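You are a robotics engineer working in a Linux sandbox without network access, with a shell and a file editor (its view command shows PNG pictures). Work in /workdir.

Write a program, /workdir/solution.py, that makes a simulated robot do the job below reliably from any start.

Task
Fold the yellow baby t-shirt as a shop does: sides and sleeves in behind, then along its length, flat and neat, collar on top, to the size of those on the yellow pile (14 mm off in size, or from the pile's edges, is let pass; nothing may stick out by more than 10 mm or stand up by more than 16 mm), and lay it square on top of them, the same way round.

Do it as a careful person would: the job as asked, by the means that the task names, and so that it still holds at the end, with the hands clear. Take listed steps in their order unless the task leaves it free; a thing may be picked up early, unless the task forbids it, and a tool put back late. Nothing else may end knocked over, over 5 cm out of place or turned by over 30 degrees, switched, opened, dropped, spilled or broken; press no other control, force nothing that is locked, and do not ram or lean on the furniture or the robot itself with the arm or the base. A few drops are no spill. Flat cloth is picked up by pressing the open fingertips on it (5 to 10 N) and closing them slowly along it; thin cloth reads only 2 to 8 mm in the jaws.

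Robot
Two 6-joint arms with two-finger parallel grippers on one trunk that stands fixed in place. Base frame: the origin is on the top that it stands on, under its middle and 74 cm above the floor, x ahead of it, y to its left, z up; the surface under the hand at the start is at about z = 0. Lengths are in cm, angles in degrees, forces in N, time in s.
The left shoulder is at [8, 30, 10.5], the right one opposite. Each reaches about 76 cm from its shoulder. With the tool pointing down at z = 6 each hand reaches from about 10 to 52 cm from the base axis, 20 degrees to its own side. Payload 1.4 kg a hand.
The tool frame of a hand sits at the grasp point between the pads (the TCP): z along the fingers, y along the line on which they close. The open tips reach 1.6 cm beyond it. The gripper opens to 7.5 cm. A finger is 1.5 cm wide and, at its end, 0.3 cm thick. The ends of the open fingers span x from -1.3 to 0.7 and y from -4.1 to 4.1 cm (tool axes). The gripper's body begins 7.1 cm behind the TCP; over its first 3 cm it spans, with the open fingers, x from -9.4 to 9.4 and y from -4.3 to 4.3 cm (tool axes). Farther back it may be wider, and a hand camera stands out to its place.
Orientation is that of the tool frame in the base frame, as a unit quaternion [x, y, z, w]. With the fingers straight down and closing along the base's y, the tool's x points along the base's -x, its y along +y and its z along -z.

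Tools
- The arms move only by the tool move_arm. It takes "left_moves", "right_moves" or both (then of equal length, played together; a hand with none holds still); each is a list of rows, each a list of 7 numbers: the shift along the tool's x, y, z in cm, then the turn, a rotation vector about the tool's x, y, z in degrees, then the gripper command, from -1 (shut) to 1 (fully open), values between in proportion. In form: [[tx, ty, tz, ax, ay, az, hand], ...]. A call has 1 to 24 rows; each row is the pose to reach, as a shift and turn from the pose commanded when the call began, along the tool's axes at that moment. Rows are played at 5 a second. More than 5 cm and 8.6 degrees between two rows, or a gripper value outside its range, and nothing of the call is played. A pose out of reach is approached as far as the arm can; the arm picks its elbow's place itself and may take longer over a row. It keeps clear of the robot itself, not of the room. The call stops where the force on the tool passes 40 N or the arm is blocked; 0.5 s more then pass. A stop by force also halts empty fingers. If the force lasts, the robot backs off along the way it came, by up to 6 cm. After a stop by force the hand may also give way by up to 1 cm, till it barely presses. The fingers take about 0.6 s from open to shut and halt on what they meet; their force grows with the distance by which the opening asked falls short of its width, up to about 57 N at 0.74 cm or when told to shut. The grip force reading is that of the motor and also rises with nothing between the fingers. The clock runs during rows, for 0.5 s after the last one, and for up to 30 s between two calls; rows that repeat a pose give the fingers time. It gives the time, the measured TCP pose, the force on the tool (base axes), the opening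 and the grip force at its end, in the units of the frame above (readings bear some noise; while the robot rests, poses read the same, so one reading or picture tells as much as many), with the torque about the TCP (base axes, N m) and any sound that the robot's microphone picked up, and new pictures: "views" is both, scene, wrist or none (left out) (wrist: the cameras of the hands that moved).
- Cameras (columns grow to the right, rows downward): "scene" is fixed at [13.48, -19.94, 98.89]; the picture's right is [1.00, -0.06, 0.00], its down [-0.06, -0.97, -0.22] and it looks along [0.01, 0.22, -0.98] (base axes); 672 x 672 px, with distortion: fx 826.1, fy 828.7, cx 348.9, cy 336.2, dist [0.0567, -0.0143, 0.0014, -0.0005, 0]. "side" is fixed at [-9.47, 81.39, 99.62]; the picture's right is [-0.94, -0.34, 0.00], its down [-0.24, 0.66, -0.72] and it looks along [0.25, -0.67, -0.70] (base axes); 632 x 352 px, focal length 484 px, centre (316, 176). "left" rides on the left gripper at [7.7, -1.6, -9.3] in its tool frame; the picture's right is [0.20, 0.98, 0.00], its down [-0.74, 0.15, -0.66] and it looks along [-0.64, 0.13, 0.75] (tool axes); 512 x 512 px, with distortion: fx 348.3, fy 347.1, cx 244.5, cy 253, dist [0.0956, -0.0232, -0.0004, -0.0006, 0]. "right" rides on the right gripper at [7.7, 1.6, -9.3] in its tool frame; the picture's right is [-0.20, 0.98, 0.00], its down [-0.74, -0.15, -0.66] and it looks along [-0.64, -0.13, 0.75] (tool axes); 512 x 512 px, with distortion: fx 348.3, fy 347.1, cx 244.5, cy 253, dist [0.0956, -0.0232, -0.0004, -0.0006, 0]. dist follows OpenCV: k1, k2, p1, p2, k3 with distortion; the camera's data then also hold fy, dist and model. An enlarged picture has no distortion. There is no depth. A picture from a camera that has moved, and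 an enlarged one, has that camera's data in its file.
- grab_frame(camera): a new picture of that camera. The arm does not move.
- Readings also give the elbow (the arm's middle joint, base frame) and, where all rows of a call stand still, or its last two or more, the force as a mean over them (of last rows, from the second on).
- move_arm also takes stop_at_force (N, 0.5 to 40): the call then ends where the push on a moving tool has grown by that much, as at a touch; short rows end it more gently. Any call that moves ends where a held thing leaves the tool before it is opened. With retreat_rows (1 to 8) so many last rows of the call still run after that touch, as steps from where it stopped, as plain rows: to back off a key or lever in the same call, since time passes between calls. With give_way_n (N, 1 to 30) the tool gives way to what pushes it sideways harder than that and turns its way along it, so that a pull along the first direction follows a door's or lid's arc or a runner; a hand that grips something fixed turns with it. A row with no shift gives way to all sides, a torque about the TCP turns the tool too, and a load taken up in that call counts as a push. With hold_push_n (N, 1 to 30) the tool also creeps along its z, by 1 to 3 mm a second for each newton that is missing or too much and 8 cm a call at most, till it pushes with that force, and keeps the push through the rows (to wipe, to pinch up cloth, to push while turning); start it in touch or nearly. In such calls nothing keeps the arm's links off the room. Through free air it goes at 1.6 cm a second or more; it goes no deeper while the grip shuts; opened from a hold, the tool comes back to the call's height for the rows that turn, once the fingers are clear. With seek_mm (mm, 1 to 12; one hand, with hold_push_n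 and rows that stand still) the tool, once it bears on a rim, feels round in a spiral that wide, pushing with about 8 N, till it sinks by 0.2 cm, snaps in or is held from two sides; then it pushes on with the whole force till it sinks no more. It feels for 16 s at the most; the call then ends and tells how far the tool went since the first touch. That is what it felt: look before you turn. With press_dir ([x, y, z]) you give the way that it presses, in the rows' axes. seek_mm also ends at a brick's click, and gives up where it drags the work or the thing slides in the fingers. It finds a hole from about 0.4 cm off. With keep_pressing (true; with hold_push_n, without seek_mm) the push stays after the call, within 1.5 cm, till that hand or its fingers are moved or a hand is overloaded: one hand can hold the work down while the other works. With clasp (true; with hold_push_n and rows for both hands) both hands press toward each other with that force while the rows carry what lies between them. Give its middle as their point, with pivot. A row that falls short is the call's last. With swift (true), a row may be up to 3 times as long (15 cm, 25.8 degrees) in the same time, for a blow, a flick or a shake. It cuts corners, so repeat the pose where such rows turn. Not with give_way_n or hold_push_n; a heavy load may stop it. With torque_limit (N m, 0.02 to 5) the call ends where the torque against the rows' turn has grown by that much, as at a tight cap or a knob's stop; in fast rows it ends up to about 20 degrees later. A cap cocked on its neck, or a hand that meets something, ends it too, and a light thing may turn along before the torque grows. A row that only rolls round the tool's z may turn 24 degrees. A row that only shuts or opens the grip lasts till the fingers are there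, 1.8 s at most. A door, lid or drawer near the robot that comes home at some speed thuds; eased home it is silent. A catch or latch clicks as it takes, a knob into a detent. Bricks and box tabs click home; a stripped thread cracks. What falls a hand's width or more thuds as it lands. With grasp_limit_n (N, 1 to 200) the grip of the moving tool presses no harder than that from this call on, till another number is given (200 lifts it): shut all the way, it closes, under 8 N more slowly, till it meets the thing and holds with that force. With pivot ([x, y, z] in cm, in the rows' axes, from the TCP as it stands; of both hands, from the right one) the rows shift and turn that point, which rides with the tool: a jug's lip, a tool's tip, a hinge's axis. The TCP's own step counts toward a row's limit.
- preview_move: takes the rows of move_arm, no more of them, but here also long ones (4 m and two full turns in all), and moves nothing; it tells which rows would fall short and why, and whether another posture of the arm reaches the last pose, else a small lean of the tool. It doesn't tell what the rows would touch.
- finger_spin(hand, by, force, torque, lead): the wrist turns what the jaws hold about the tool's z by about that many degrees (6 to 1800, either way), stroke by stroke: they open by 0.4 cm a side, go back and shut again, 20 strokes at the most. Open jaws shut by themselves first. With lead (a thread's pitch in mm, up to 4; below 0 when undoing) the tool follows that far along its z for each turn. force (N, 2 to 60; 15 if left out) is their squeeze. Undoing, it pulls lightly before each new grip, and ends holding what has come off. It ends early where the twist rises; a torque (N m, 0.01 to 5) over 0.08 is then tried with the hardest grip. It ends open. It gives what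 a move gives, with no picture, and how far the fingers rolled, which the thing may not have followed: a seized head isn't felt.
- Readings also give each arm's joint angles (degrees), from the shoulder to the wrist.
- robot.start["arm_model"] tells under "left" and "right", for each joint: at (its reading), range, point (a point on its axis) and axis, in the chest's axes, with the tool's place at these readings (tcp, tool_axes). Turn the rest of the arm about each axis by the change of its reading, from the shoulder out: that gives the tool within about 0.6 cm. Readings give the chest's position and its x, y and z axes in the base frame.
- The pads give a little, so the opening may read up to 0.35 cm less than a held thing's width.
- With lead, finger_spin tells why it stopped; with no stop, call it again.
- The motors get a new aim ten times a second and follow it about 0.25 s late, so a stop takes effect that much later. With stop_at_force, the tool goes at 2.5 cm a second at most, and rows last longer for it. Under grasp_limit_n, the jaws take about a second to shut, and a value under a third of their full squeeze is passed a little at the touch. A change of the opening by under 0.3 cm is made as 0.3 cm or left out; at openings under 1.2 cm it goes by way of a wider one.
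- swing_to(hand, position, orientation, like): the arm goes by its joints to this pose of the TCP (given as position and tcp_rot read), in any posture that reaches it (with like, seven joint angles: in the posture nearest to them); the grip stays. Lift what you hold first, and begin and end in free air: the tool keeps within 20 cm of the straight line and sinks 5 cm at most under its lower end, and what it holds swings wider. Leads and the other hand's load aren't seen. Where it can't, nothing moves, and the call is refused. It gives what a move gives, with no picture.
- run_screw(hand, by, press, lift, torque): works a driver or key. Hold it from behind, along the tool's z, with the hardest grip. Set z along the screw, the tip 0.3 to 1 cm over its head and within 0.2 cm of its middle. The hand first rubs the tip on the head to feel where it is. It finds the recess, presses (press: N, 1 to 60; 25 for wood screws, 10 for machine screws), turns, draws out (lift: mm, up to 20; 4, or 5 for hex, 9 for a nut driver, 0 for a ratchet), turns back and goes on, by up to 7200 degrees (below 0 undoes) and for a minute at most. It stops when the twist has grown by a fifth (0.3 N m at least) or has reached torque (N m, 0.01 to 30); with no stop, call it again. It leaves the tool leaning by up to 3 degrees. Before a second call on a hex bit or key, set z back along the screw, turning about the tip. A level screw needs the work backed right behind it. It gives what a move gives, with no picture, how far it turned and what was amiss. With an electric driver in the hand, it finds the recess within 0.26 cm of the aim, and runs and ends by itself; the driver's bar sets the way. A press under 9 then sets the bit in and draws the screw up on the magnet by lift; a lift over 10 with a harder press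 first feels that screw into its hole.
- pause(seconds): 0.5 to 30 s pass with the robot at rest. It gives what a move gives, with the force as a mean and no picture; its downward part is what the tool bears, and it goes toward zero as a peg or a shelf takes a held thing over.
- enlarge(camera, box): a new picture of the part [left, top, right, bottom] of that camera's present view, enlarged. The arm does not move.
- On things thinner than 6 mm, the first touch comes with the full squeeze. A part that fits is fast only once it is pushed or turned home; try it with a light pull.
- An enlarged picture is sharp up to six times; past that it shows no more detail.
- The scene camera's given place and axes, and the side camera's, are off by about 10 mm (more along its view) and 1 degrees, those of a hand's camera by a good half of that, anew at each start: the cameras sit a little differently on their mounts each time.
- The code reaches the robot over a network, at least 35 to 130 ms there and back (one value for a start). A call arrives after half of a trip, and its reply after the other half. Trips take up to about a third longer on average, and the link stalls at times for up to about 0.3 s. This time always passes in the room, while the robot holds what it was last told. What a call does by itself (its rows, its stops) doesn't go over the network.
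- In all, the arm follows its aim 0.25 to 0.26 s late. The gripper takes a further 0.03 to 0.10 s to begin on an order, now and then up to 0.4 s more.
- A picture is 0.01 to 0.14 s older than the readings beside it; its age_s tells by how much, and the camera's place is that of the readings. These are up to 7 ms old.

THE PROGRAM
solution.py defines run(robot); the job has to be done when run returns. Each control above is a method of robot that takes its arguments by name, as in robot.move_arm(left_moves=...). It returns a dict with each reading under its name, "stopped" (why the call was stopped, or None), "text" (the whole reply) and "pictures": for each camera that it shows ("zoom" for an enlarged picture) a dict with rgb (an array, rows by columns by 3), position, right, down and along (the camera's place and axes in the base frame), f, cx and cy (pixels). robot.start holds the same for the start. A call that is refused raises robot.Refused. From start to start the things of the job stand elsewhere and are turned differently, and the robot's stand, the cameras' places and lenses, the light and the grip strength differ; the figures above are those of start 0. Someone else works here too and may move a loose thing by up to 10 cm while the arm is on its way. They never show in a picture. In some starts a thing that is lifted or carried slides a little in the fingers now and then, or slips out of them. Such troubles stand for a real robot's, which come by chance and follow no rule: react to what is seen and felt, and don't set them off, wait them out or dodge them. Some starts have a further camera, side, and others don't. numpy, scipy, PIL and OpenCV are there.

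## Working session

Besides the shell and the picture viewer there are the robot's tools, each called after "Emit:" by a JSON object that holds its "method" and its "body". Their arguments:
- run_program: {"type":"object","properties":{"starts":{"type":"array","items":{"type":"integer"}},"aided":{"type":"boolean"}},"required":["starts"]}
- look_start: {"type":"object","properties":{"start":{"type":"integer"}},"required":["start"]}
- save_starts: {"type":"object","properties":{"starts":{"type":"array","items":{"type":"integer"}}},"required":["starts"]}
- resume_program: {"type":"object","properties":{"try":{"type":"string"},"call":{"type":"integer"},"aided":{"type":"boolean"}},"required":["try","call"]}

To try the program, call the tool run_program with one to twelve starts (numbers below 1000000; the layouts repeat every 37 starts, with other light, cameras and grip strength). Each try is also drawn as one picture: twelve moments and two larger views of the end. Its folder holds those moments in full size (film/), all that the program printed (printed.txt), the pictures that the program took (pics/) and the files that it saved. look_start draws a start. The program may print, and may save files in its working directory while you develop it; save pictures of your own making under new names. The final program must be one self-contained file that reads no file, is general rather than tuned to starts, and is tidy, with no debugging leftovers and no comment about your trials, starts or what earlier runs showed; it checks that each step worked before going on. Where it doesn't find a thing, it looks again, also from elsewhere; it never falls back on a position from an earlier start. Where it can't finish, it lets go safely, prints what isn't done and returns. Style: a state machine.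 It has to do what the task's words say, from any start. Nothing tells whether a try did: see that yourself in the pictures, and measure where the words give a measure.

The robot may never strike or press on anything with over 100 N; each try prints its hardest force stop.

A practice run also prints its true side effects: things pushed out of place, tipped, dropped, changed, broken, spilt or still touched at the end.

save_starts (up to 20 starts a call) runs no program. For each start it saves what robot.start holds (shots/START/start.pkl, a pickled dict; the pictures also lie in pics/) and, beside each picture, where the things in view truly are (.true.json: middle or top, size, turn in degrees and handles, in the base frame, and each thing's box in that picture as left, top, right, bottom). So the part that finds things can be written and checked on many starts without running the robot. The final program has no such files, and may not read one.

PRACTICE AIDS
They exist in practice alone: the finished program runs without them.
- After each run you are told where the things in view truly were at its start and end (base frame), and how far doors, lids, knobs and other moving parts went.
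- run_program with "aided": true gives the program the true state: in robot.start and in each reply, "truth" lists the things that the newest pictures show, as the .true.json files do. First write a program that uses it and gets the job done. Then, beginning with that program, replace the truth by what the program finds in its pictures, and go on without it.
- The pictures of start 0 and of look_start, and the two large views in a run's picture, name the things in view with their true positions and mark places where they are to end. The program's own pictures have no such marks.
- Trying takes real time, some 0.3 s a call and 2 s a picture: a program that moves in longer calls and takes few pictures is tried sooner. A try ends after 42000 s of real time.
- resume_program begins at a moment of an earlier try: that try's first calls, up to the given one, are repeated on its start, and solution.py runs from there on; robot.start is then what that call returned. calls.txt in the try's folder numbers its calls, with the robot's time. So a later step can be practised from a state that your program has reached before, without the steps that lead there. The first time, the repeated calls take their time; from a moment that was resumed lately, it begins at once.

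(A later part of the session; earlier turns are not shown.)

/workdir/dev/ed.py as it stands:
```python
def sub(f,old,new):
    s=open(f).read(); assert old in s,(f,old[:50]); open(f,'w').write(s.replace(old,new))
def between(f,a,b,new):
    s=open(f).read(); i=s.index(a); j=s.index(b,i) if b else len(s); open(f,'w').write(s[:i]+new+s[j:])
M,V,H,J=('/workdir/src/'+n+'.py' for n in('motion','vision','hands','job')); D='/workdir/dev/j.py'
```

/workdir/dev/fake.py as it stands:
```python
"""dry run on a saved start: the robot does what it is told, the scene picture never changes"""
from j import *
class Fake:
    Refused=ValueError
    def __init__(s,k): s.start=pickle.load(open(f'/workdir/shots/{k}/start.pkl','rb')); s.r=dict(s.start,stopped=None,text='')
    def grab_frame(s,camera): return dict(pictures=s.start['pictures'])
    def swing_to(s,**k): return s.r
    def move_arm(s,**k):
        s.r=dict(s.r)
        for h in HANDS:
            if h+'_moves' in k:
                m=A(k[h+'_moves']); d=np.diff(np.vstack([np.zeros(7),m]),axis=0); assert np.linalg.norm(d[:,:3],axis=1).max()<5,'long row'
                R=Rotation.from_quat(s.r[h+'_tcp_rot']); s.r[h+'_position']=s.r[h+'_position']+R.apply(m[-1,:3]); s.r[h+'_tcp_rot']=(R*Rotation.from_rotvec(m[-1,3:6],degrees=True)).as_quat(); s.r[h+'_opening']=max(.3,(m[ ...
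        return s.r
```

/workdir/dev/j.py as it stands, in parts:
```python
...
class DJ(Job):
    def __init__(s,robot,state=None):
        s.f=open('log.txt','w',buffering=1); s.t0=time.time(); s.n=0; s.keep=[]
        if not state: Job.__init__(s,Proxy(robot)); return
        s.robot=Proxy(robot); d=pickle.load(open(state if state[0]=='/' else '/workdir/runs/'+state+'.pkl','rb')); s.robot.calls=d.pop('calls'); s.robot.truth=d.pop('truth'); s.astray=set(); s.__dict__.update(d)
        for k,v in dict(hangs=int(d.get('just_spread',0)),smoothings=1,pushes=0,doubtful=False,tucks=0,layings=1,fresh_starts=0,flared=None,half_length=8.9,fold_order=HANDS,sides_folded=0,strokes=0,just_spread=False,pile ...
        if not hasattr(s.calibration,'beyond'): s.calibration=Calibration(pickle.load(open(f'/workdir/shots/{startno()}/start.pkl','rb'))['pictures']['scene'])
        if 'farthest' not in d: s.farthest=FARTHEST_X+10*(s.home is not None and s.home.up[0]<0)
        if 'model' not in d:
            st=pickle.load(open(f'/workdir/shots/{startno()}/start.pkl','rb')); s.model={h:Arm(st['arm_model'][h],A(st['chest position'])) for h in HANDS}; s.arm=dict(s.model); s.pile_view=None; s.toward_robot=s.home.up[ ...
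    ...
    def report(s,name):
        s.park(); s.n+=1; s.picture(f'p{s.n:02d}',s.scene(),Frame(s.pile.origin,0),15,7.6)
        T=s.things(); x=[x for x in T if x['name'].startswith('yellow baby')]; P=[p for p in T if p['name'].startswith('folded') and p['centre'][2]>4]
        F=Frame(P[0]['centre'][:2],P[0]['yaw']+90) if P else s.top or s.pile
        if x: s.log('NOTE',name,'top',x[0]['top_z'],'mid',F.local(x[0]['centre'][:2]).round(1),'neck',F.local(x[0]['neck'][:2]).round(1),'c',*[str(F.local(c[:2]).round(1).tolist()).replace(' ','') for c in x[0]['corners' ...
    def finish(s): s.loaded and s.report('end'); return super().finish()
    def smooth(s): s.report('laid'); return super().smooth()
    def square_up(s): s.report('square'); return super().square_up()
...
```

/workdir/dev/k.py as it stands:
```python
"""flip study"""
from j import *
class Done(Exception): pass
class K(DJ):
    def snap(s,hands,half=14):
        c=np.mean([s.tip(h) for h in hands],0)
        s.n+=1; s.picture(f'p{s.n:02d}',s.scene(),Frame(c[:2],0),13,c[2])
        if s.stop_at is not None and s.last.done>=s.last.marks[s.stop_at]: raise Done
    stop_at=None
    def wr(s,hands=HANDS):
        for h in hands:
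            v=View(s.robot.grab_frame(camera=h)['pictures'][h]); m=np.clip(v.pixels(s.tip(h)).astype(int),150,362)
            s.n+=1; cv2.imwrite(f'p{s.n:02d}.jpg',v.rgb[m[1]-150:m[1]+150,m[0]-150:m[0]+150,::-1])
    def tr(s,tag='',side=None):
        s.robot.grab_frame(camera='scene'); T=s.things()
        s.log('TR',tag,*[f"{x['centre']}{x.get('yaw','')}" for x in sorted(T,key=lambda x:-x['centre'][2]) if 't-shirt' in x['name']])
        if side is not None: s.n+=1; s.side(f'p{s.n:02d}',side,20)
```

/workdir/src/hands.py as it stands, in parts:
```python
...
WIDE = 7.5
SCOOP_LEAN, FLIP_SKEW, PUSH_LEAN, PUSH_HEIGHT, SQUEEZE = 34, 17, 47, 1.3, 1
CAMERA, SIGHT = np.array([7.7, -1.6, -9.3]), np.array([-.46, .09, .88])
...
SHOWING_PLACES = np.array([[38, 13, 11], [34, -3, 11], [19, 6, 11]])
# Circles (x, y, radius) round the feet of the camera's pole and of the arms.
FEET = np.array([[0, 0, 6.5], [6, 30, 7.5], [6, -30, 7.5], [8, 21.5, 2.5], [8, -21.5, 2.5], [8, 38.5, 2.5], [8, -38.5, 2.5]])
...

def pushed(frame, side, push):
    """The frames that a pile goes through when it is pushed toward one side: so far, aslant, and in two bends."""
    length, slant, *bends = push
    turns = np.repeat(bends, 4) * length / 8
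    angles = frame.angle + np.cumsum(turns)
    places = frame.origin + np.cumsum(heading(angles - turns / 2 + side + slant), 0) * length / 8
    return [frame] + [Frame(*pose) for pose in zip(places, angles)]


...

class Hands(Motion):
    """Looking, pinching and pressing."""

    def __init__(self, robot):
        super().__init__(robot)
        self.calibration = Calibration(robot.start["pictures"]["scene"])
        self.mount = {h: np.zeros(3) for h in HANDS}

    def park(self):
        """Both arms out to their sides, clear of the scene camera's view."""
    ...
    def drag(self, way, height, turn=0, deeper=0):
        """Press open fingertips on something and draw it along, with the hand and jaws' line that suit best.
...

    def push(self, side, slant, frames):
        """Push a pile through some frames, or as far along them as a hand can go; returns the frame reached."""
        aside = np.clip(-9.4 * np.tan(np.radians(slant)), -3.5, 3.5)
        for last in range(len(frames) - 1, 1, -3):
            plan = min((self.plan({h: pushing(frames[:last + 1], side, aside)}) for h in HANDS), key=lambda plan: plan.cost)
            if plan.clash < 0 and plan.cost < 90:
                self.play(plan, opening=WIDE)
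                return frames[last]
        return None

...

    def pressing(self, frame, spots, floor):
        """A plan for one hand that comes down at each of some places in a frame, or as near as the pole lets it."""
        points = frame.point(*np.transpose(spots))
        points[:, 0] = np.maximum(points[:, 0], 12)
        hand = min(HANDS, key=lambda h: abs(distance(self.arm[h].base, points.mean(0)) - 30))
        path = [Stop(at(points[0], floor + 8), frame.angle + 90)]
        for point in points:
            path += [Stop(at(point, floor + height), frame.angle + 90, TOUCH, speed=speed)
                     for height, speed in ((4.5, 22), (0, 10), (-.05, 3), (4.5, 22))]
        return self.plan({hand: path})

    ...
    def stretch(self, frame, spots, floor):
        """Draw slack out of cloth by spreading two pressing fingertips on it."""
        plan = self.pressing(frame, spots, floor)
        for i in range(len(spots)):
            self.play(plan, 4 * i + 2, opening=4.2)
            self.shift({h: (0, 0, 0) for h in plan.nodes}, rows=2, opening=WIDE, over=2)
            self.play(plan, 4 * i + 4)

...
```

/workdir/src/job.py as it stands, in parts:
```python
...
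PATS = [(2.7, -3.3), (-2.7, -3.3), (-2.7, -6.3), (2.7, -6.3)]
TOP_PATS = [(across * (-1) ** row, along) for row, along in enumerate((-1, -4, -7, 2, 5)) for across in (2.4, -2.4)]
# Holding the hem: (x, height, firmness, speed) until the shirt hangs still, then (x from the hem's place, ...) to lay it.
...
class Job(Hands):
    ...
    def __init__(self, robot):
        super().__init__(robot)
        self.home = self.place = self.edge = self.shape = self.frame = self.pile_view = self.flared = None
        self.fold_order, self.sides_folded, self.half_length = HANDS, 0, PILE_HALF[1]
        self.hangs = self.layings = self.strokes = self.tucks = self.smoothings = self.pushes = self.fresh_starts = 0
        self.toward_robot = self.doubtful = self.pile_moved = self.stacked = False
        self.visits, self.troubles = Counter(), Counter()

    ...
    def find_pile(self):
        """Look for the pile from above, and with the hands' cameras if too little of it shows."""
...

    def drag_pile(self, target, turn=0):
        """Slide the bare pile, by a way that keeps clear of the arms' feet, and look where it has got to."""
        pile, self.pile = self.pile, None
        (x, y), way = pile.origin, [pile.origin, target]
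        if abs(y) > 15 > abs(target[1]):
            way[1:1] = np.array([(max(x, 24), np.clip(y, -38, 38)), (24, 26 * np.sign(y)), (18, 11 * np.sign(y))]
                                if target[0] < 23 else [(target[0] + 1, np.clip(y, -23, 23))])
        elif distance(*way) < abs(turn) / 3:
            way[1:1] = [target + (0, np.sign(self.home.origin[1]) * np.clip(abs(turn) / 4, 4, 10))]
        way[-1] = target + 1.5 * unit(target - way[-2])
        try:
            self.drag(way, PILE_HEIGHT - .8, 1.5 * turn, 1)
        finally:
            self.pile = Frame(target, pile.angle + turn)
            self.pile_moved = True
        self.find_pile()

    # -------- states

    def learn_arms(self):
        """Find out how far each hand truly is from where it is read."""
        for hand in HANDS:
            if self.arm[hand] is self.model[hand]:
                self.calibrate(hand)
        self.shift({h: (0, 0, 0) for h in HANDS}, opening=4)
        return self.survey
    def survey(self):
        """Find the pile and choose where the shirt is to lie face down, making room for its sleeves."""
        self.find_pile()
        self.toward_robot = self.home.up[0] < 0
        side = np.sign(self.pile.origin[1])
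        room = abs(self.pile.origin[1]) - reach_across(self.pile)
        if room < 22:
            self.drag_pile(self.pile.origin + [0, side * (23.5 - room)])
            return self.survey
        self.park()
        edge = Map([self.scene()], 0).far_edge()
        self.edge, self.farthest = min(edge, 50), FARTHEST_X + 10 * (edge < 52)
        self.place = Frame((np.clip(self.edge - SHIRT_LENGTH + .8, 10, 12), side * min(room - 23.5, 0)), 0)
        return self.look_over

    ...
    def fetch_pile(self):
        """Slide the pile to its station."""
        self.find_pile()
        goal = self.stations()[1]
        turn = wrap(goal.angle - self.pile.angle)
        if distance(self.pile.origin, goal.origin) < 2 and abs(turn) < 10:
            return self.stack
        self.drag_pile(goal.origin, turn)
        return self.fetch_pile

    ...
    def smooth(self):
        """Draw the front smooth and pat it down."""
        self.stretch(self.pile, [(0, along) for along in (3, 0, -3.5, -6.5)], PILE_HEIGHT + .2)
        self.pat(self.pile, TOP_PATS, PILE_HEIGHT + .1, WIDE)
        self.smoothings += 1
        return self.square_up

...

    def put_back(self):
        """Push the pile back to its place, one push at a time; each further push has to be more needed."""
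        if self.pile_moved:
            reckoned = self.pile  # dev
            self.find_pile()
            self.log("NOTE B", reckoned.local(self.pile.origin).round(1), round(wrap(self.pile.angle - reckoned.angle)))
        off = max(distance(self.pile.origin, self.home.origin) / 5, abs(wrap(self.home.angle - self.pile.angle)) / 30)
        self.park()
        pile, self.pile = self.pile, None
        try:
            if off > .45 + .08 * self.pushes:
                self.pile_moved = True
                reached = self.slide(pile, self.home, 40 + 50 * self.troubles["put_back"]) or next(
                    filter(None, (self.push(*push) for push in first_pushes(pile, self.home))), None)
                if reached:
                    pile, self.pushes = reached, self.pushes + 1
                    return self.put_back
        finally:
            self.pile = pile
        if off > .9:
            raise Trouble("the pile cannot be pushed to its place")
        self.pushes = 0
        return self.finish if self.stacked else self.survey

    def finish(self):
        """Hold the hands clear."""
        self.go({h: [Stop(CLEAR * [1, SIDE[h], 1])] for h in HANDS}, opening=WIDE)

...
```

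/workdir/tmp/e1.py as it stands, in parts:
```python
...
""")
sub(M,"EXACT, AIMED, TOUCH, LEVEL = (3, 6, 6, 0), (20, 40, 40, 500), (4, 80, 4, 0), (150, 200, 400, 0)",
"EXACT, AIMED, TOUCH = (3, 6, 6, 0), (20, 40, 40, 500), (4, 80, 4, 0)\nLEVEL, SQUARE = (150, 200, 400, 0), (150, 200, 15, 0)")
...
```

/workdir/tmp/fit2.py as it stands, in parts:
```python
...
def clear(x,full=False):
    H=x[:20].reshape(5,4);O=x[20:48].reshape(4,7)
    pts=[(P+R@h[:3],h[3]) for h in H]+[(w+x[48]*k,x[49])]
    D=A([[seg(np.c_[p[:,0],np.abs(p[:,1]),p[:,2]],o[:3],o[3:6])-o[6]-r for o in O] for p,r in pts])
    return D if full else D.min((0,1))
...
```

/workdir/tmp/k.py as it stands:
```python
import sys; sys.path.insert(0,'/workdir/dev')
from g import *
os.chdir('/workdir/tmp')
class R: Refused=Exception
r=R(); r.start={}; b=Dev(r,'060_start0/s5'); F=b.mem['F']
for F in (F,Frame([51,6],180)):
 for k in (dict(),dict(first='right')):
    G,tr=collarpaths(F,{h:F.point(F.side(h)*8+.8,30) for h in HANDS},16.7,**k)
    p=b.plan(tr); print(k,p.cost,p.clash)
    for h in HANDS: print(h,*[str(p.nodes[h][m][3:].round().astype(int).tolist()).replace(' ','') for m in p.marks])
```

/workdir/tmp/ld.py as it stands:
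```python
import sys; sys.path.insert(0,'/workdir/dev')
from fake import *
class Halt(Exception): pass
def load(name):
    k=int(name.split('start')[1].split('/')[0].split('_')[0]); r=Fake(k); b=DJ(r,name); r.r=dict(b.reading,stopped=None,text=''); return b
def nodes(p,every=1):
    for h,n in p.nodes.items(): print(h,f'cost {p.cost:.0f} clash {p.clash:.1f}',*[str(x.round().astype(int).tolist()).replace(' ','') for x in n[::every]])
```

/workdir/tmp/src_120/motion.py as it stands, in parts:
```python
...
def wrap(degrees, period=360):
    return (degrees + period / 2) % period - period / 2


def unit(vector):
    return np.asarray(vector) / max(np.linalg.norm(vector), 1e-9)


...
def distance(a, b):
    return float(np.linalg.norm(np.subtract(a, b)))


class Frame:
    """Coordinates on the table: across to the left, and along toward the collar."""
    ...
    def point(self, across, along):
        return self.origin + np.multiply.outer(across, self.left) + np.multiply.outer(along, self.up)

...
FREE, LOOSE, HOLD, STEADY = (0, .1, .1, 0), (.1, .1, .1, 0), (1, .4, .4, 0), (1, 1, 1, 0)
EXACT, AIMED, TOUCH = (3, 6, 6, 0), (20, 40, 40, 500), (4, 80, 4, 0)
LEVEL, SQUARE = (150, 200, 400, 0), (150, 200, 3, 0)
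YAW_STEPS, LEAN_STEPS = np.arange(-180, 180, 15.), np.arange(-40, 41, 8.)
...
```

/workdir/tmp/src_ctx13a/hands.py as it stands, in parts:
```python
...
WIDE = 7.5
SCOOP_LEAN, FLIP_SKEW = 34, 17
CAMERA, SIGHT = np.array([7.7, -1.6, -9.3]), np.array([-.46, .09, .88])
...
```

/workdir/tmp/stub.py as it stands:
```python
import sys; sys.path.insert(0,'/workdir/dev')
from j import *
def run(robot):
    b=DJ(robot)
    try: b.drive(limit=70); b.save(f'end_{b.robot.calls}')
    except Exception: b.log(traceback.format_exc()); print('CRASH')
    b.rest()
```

```bash
cd /workdir && cp -r src tmp/src_push && cat > tmp/e32.py <<'E'
import sys; sys.path.insert(0,'/workdir/dev')
from ed import *
between(H,"def pushed(","class Hands(","")
between(H,"    def push(self","    def pressing(","")
sub(H,"SCOOP_LEAN, FLIP_SKEW, PUSH_LEAN, PUSH_HEIGHT, SQUEEZE = 34, 17, 47, 1.3, 1","SCOOP_LEAN, FLIP_SKEW = 34, 17")
between(H,"# Circles (x, y, radius)","DIAMOND","")
sub(M,"""EXACT, AIMED, TOUCH = (3, 6, 6, 0), (20, 40, 40, 500), (4, 80, 4, 0)
LEVEL, SQUARE = (150, 200, 400, 0), (150, 200, 3, 0)""","EXACT, AIMED, TOUCH, LEVEL = (3, 6, 6, 0), (20, 40, 40, 500), (4, 80, 4, 0), (150, 200, 400, 0)")
between(J,"    def drag_pile(","    # -------- states",'''    def drag_pile(self, goal):
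        """Press firmly on the pile and slide it, by a way that keeps clear of the arms' feet."""
        pile, self.pile = self.pile, None
        turn, way = wrap(goal.angle - pile.angle), [pile.origin, goal.origin]
        inner, (x, y) = sorted(way, key=lambda point: abs(point[1]))
        if abs(y) > 15 > abs(inner[1]):
            bends = np.array([(18, 11 * np.sign(y)), (24, 26 * np.sign(y)), (max(x, 24), 38 * np.sign(y))]
                             if inner[0] < 23 else [(inner[0] + 1, np.clip(y, -23, 23))] * (not self.loaded))
            way[1:1] = sorted((bend for bend in bends if abs(bend[1]) <= abs(y) and distance(bend, (x, y)) > 5),
                              key=lambda bend: abs(bend[1] - pile.origin[1]))
        elif distance(*way) < abs(turn) / 3:
            way[1:1] = [goal.origin + (0, np.sign(self.home.origin[1]) * np.clip(abs(turn) / 4, 4, 10))]
        way[-1] = goal.origin + 1.5 * unit(goal.origin - way[-2])
        try:
            self.drag(way, PILE_HEIGHT - .8, 1.1 * turn, 1)
        finally:
            self.pile, self.pile_moved = goal, True

''')
sub(J,"self.drag_pile(self.pile.origin + [0, side * (23.5 - room)])","self.drag_pile(Frame(self.pile.origin + [0, side * (23.5 - room)], self.pile.angle))")
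sub(J,'''        turn = wrap(goal.angle - self.pile.angle)
        if distance(self.pile.origin, goal.origin) < 2 and abs(turn) < 10:
            return self.stack
        self.drag_pile(goal.origin, turn)
''','''        if distance(self.pile.origin, goal.origin) < 2 and abs(wrap(goal.angle - self.pile.angle)) < 10:
            return self.stack
        self.drag_pile(goal)
''')
between(J,"    def put_back(","    def finish(",'''    def put_back(self):
        """Slide the pile back to its place; each further slide has to be more needed."""
        self.find_pile()
        off = max(distance(self.pile.origin, self.home.origin) / 5, abs(wrap(self.home.angle - self.pile.angle)) / 30)
        if off > min(.45 + .08 * self.slides, .8):
            self.slides += 1
            self.drag_pile(self.home)
            return self.put_back
        self.slides = self.smoothings = 0
        return self.touch_up if self.stacked else self.survey

    def touch_up(self):
        """Smooth out what the sliding has creased."""
        self.stretch(self.pile, STRETCHES, PILE_HEIGHT + .2)
        self.pat(self.pile, TOP_PATS, PILE_HEIGHT + .1, WIDE)
        return self.finish

''')
sub(J,"self.stretch(self.pile, [(0, along) for along in (3, 0, -3.5, -6.5)], PILE_HEIGHT + .2)","self.stretch(self.pile, STRETCHES, PILE_HEIGHT + .2)")
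sub(J,"TOP_PATS = [","STRETCHES = [(0, along) for along in (3, 0, -3.5, -6.5)]\nTOP_PATS = [")
sub(J,"self.pushes","self.slides")
sub(D,"pushes=0","slides=0")
sub(D,"    def smooth(s):","    def touch_up(s): s.report('end'); return super().touch_up()\n    def smooth(s):")
E
python3 tmp/e32.py; cat > tmp/d21.py <<'E'
from ld import *
L=[(24,52,196),(34,40,215),(29,42,154),(19,54,185),(19,50,193),(23,52,179),(16,50,180),(29,27,148),(31,40,177),(28,50,166),(34,40,174),(24,41,161),(26,36,203),(32,39,202),(25,31,163),(30,32,155),(25,32,190),(27,45,203),(23,45,149),(25,26,165),(27,32,197),(21,52,173),(26,30,188)]
R=[(22,-26,1),(23,-32,23),(24,-22,330),(25,-27,16),(24,-22,29),(31,-23,36),(24,-18,341),(27,-27,339),(31,-24,326),(30,-31,38),(30,-24,351),(26,-34,28),(31,-31,332),(25,-28,21)]
for name,homes in (('120_start35/put_back_230',L),('120_start16/put_back_233',R)):
  for h in homes:
    b=load(name); b.find_pile=b.park; b.home=Frame(h[:2],h[2]); b.report=lambda n:b.park(); out=[]
    P=[]; op=b.play
    def play(p,*a,**k): P.append(p); op(p,*a,**k)
    b.play=play
    for st in (b.put_back,b.touch_up):
        P.clear()
        try: st(); b.park()
        except Trouble as e: out.append('T')
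        out.append(f'{max(p.cost for p in P):.0f} {max(p.clash for p in P):.1f}')
    print(*h,':',*out,end=' | ')
E
cd tmp/dry && export PYTHONPATH=$PYTHONPATH:/workdir/tmp && time python3 ../d21.py
```

```text
24 52 196 : 2 -1.3 1 -1.2 | 34 40 215 : 2 -1.3 12 -0.6 | 29 42 154 : 2 -1.6 2 -1.4 | 19 54 185 : 2 -1.3 2 -1.3 | 19 50 193 : 2 -1.3 1 -1.3 | 23 52 179 : 2 -1.3 2 -1.3 | 16 50 180 : 2 -1.3 3 -1.3 | 29 27 148 : 2 -1.5 1 -1.4 | 31 40 177 : 2 -1.4 1 -1.2 | 28 50 166 : 2 -1.6 2 -1.3 | 34 40 174 : 2 -1.3 5 -1.1 | 24 41 161 : 2 -1.3 2 -1.8 | 26 36 203 : 2 -1.4 1 -1.3 | 32 39 202 : 2 -1.5 1 -1.3 | 25 31 163 : 2 -1.7 5 -1.7 | 30 32 155 : 2 -1.5 1 -1.4 | 25 32 190 : 2 -1.5 3 -1.8 | 27 45 203 : 2 -1.3 1 -1.3 | 23 45 149 : 2 -1.4 3 -1.6 | 25 26 165 : 2 -1.4 5 -1.2 | 27 32 197 : 2 -1.4 1 -1.3 | 21 52 173 : 2 -1.3 2 -1.3 | 26 30 188 : 2 -1.3 1 -1.2 | 22 -26 1 : 3 -1.8 24 -0.7 | 23 -32 23 : 4 -1.4 33 -0.6 | 24 -22 330 : 3 -1.6 3 -1.3 | 25 -27 16 : 2 -1.4 8 -1.3 | 24 -22 29 : 3 -1.5 13 -1.3 | 31 -23 36 : 4 -1.5 1 -1.5 | 24 -18 341 : 3 -1.6 2 -1.6 | 27 -27 339 : 2 -1.5 1 -1.4 | 31 -24 326 : 3 -1.6 2 -1.6 | 30 -31 38 : 3 -1.8 2 -1.6 | 30 -24 351 : 3 -1.6 1 -1.5 | 26 -34 28 : 3 -1.6 2 -1.4 | 31 -31 332 : 3 -1.6 1 -1.6 | 25 -28 21 : 3 -1.3 15 -0.7 | 
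real	5m52.582s
user	5m40.871s
sys	0m8.602s
```

```bash
cd /workdir && cat solution.py && ls src dev && wc -l src/* && cat tmp/stub.py && cat dev/k.py
```

```text
import sys; sys.path.insert(0,'/workdir/dev')
from k import *
def run(robot):
    b=K(robot,'120_start16/put_back_233'); b.n=0
    b.report('end')
    for goal in (b.home,Frame((38,0),0),Frame((17,2),0),Frame((26,32),-20)):
        pile,b.pile=b.pile,None; turn=wrap(goal.angle-pile.angle)
        b.drag([pile.origin,goal.origin+1.5*unit(goal.origin-pile.origin)],PILE_HEIGHT-.6,1.3*turn,1); b.tr('drag')
        b.pile=goal; b.pile_moved=True; b.find_pile(); b.report('end')
dev:
__pycache__
after.py
build.py
draw.py
e.py
ed.py
fake.py
fin.py
g.py
grid.py
h.py
j.py
k.py
last.py
lib.py
mot.py
p.py
pics.py
row.py
seq.py
st.py
steps.py
sum.py
tv.py
x.py

src:
__pycache__
hands.py
head.txt
job.py
motion.py
vision.py
      0 src/__pycache__
    303 src/hands.py
      6 src/head.txt
    625 src/job.py
    477 src/motion.py
    480 src/vision.py
   1891 totalwc: src/__pycache__: Is a directory
```

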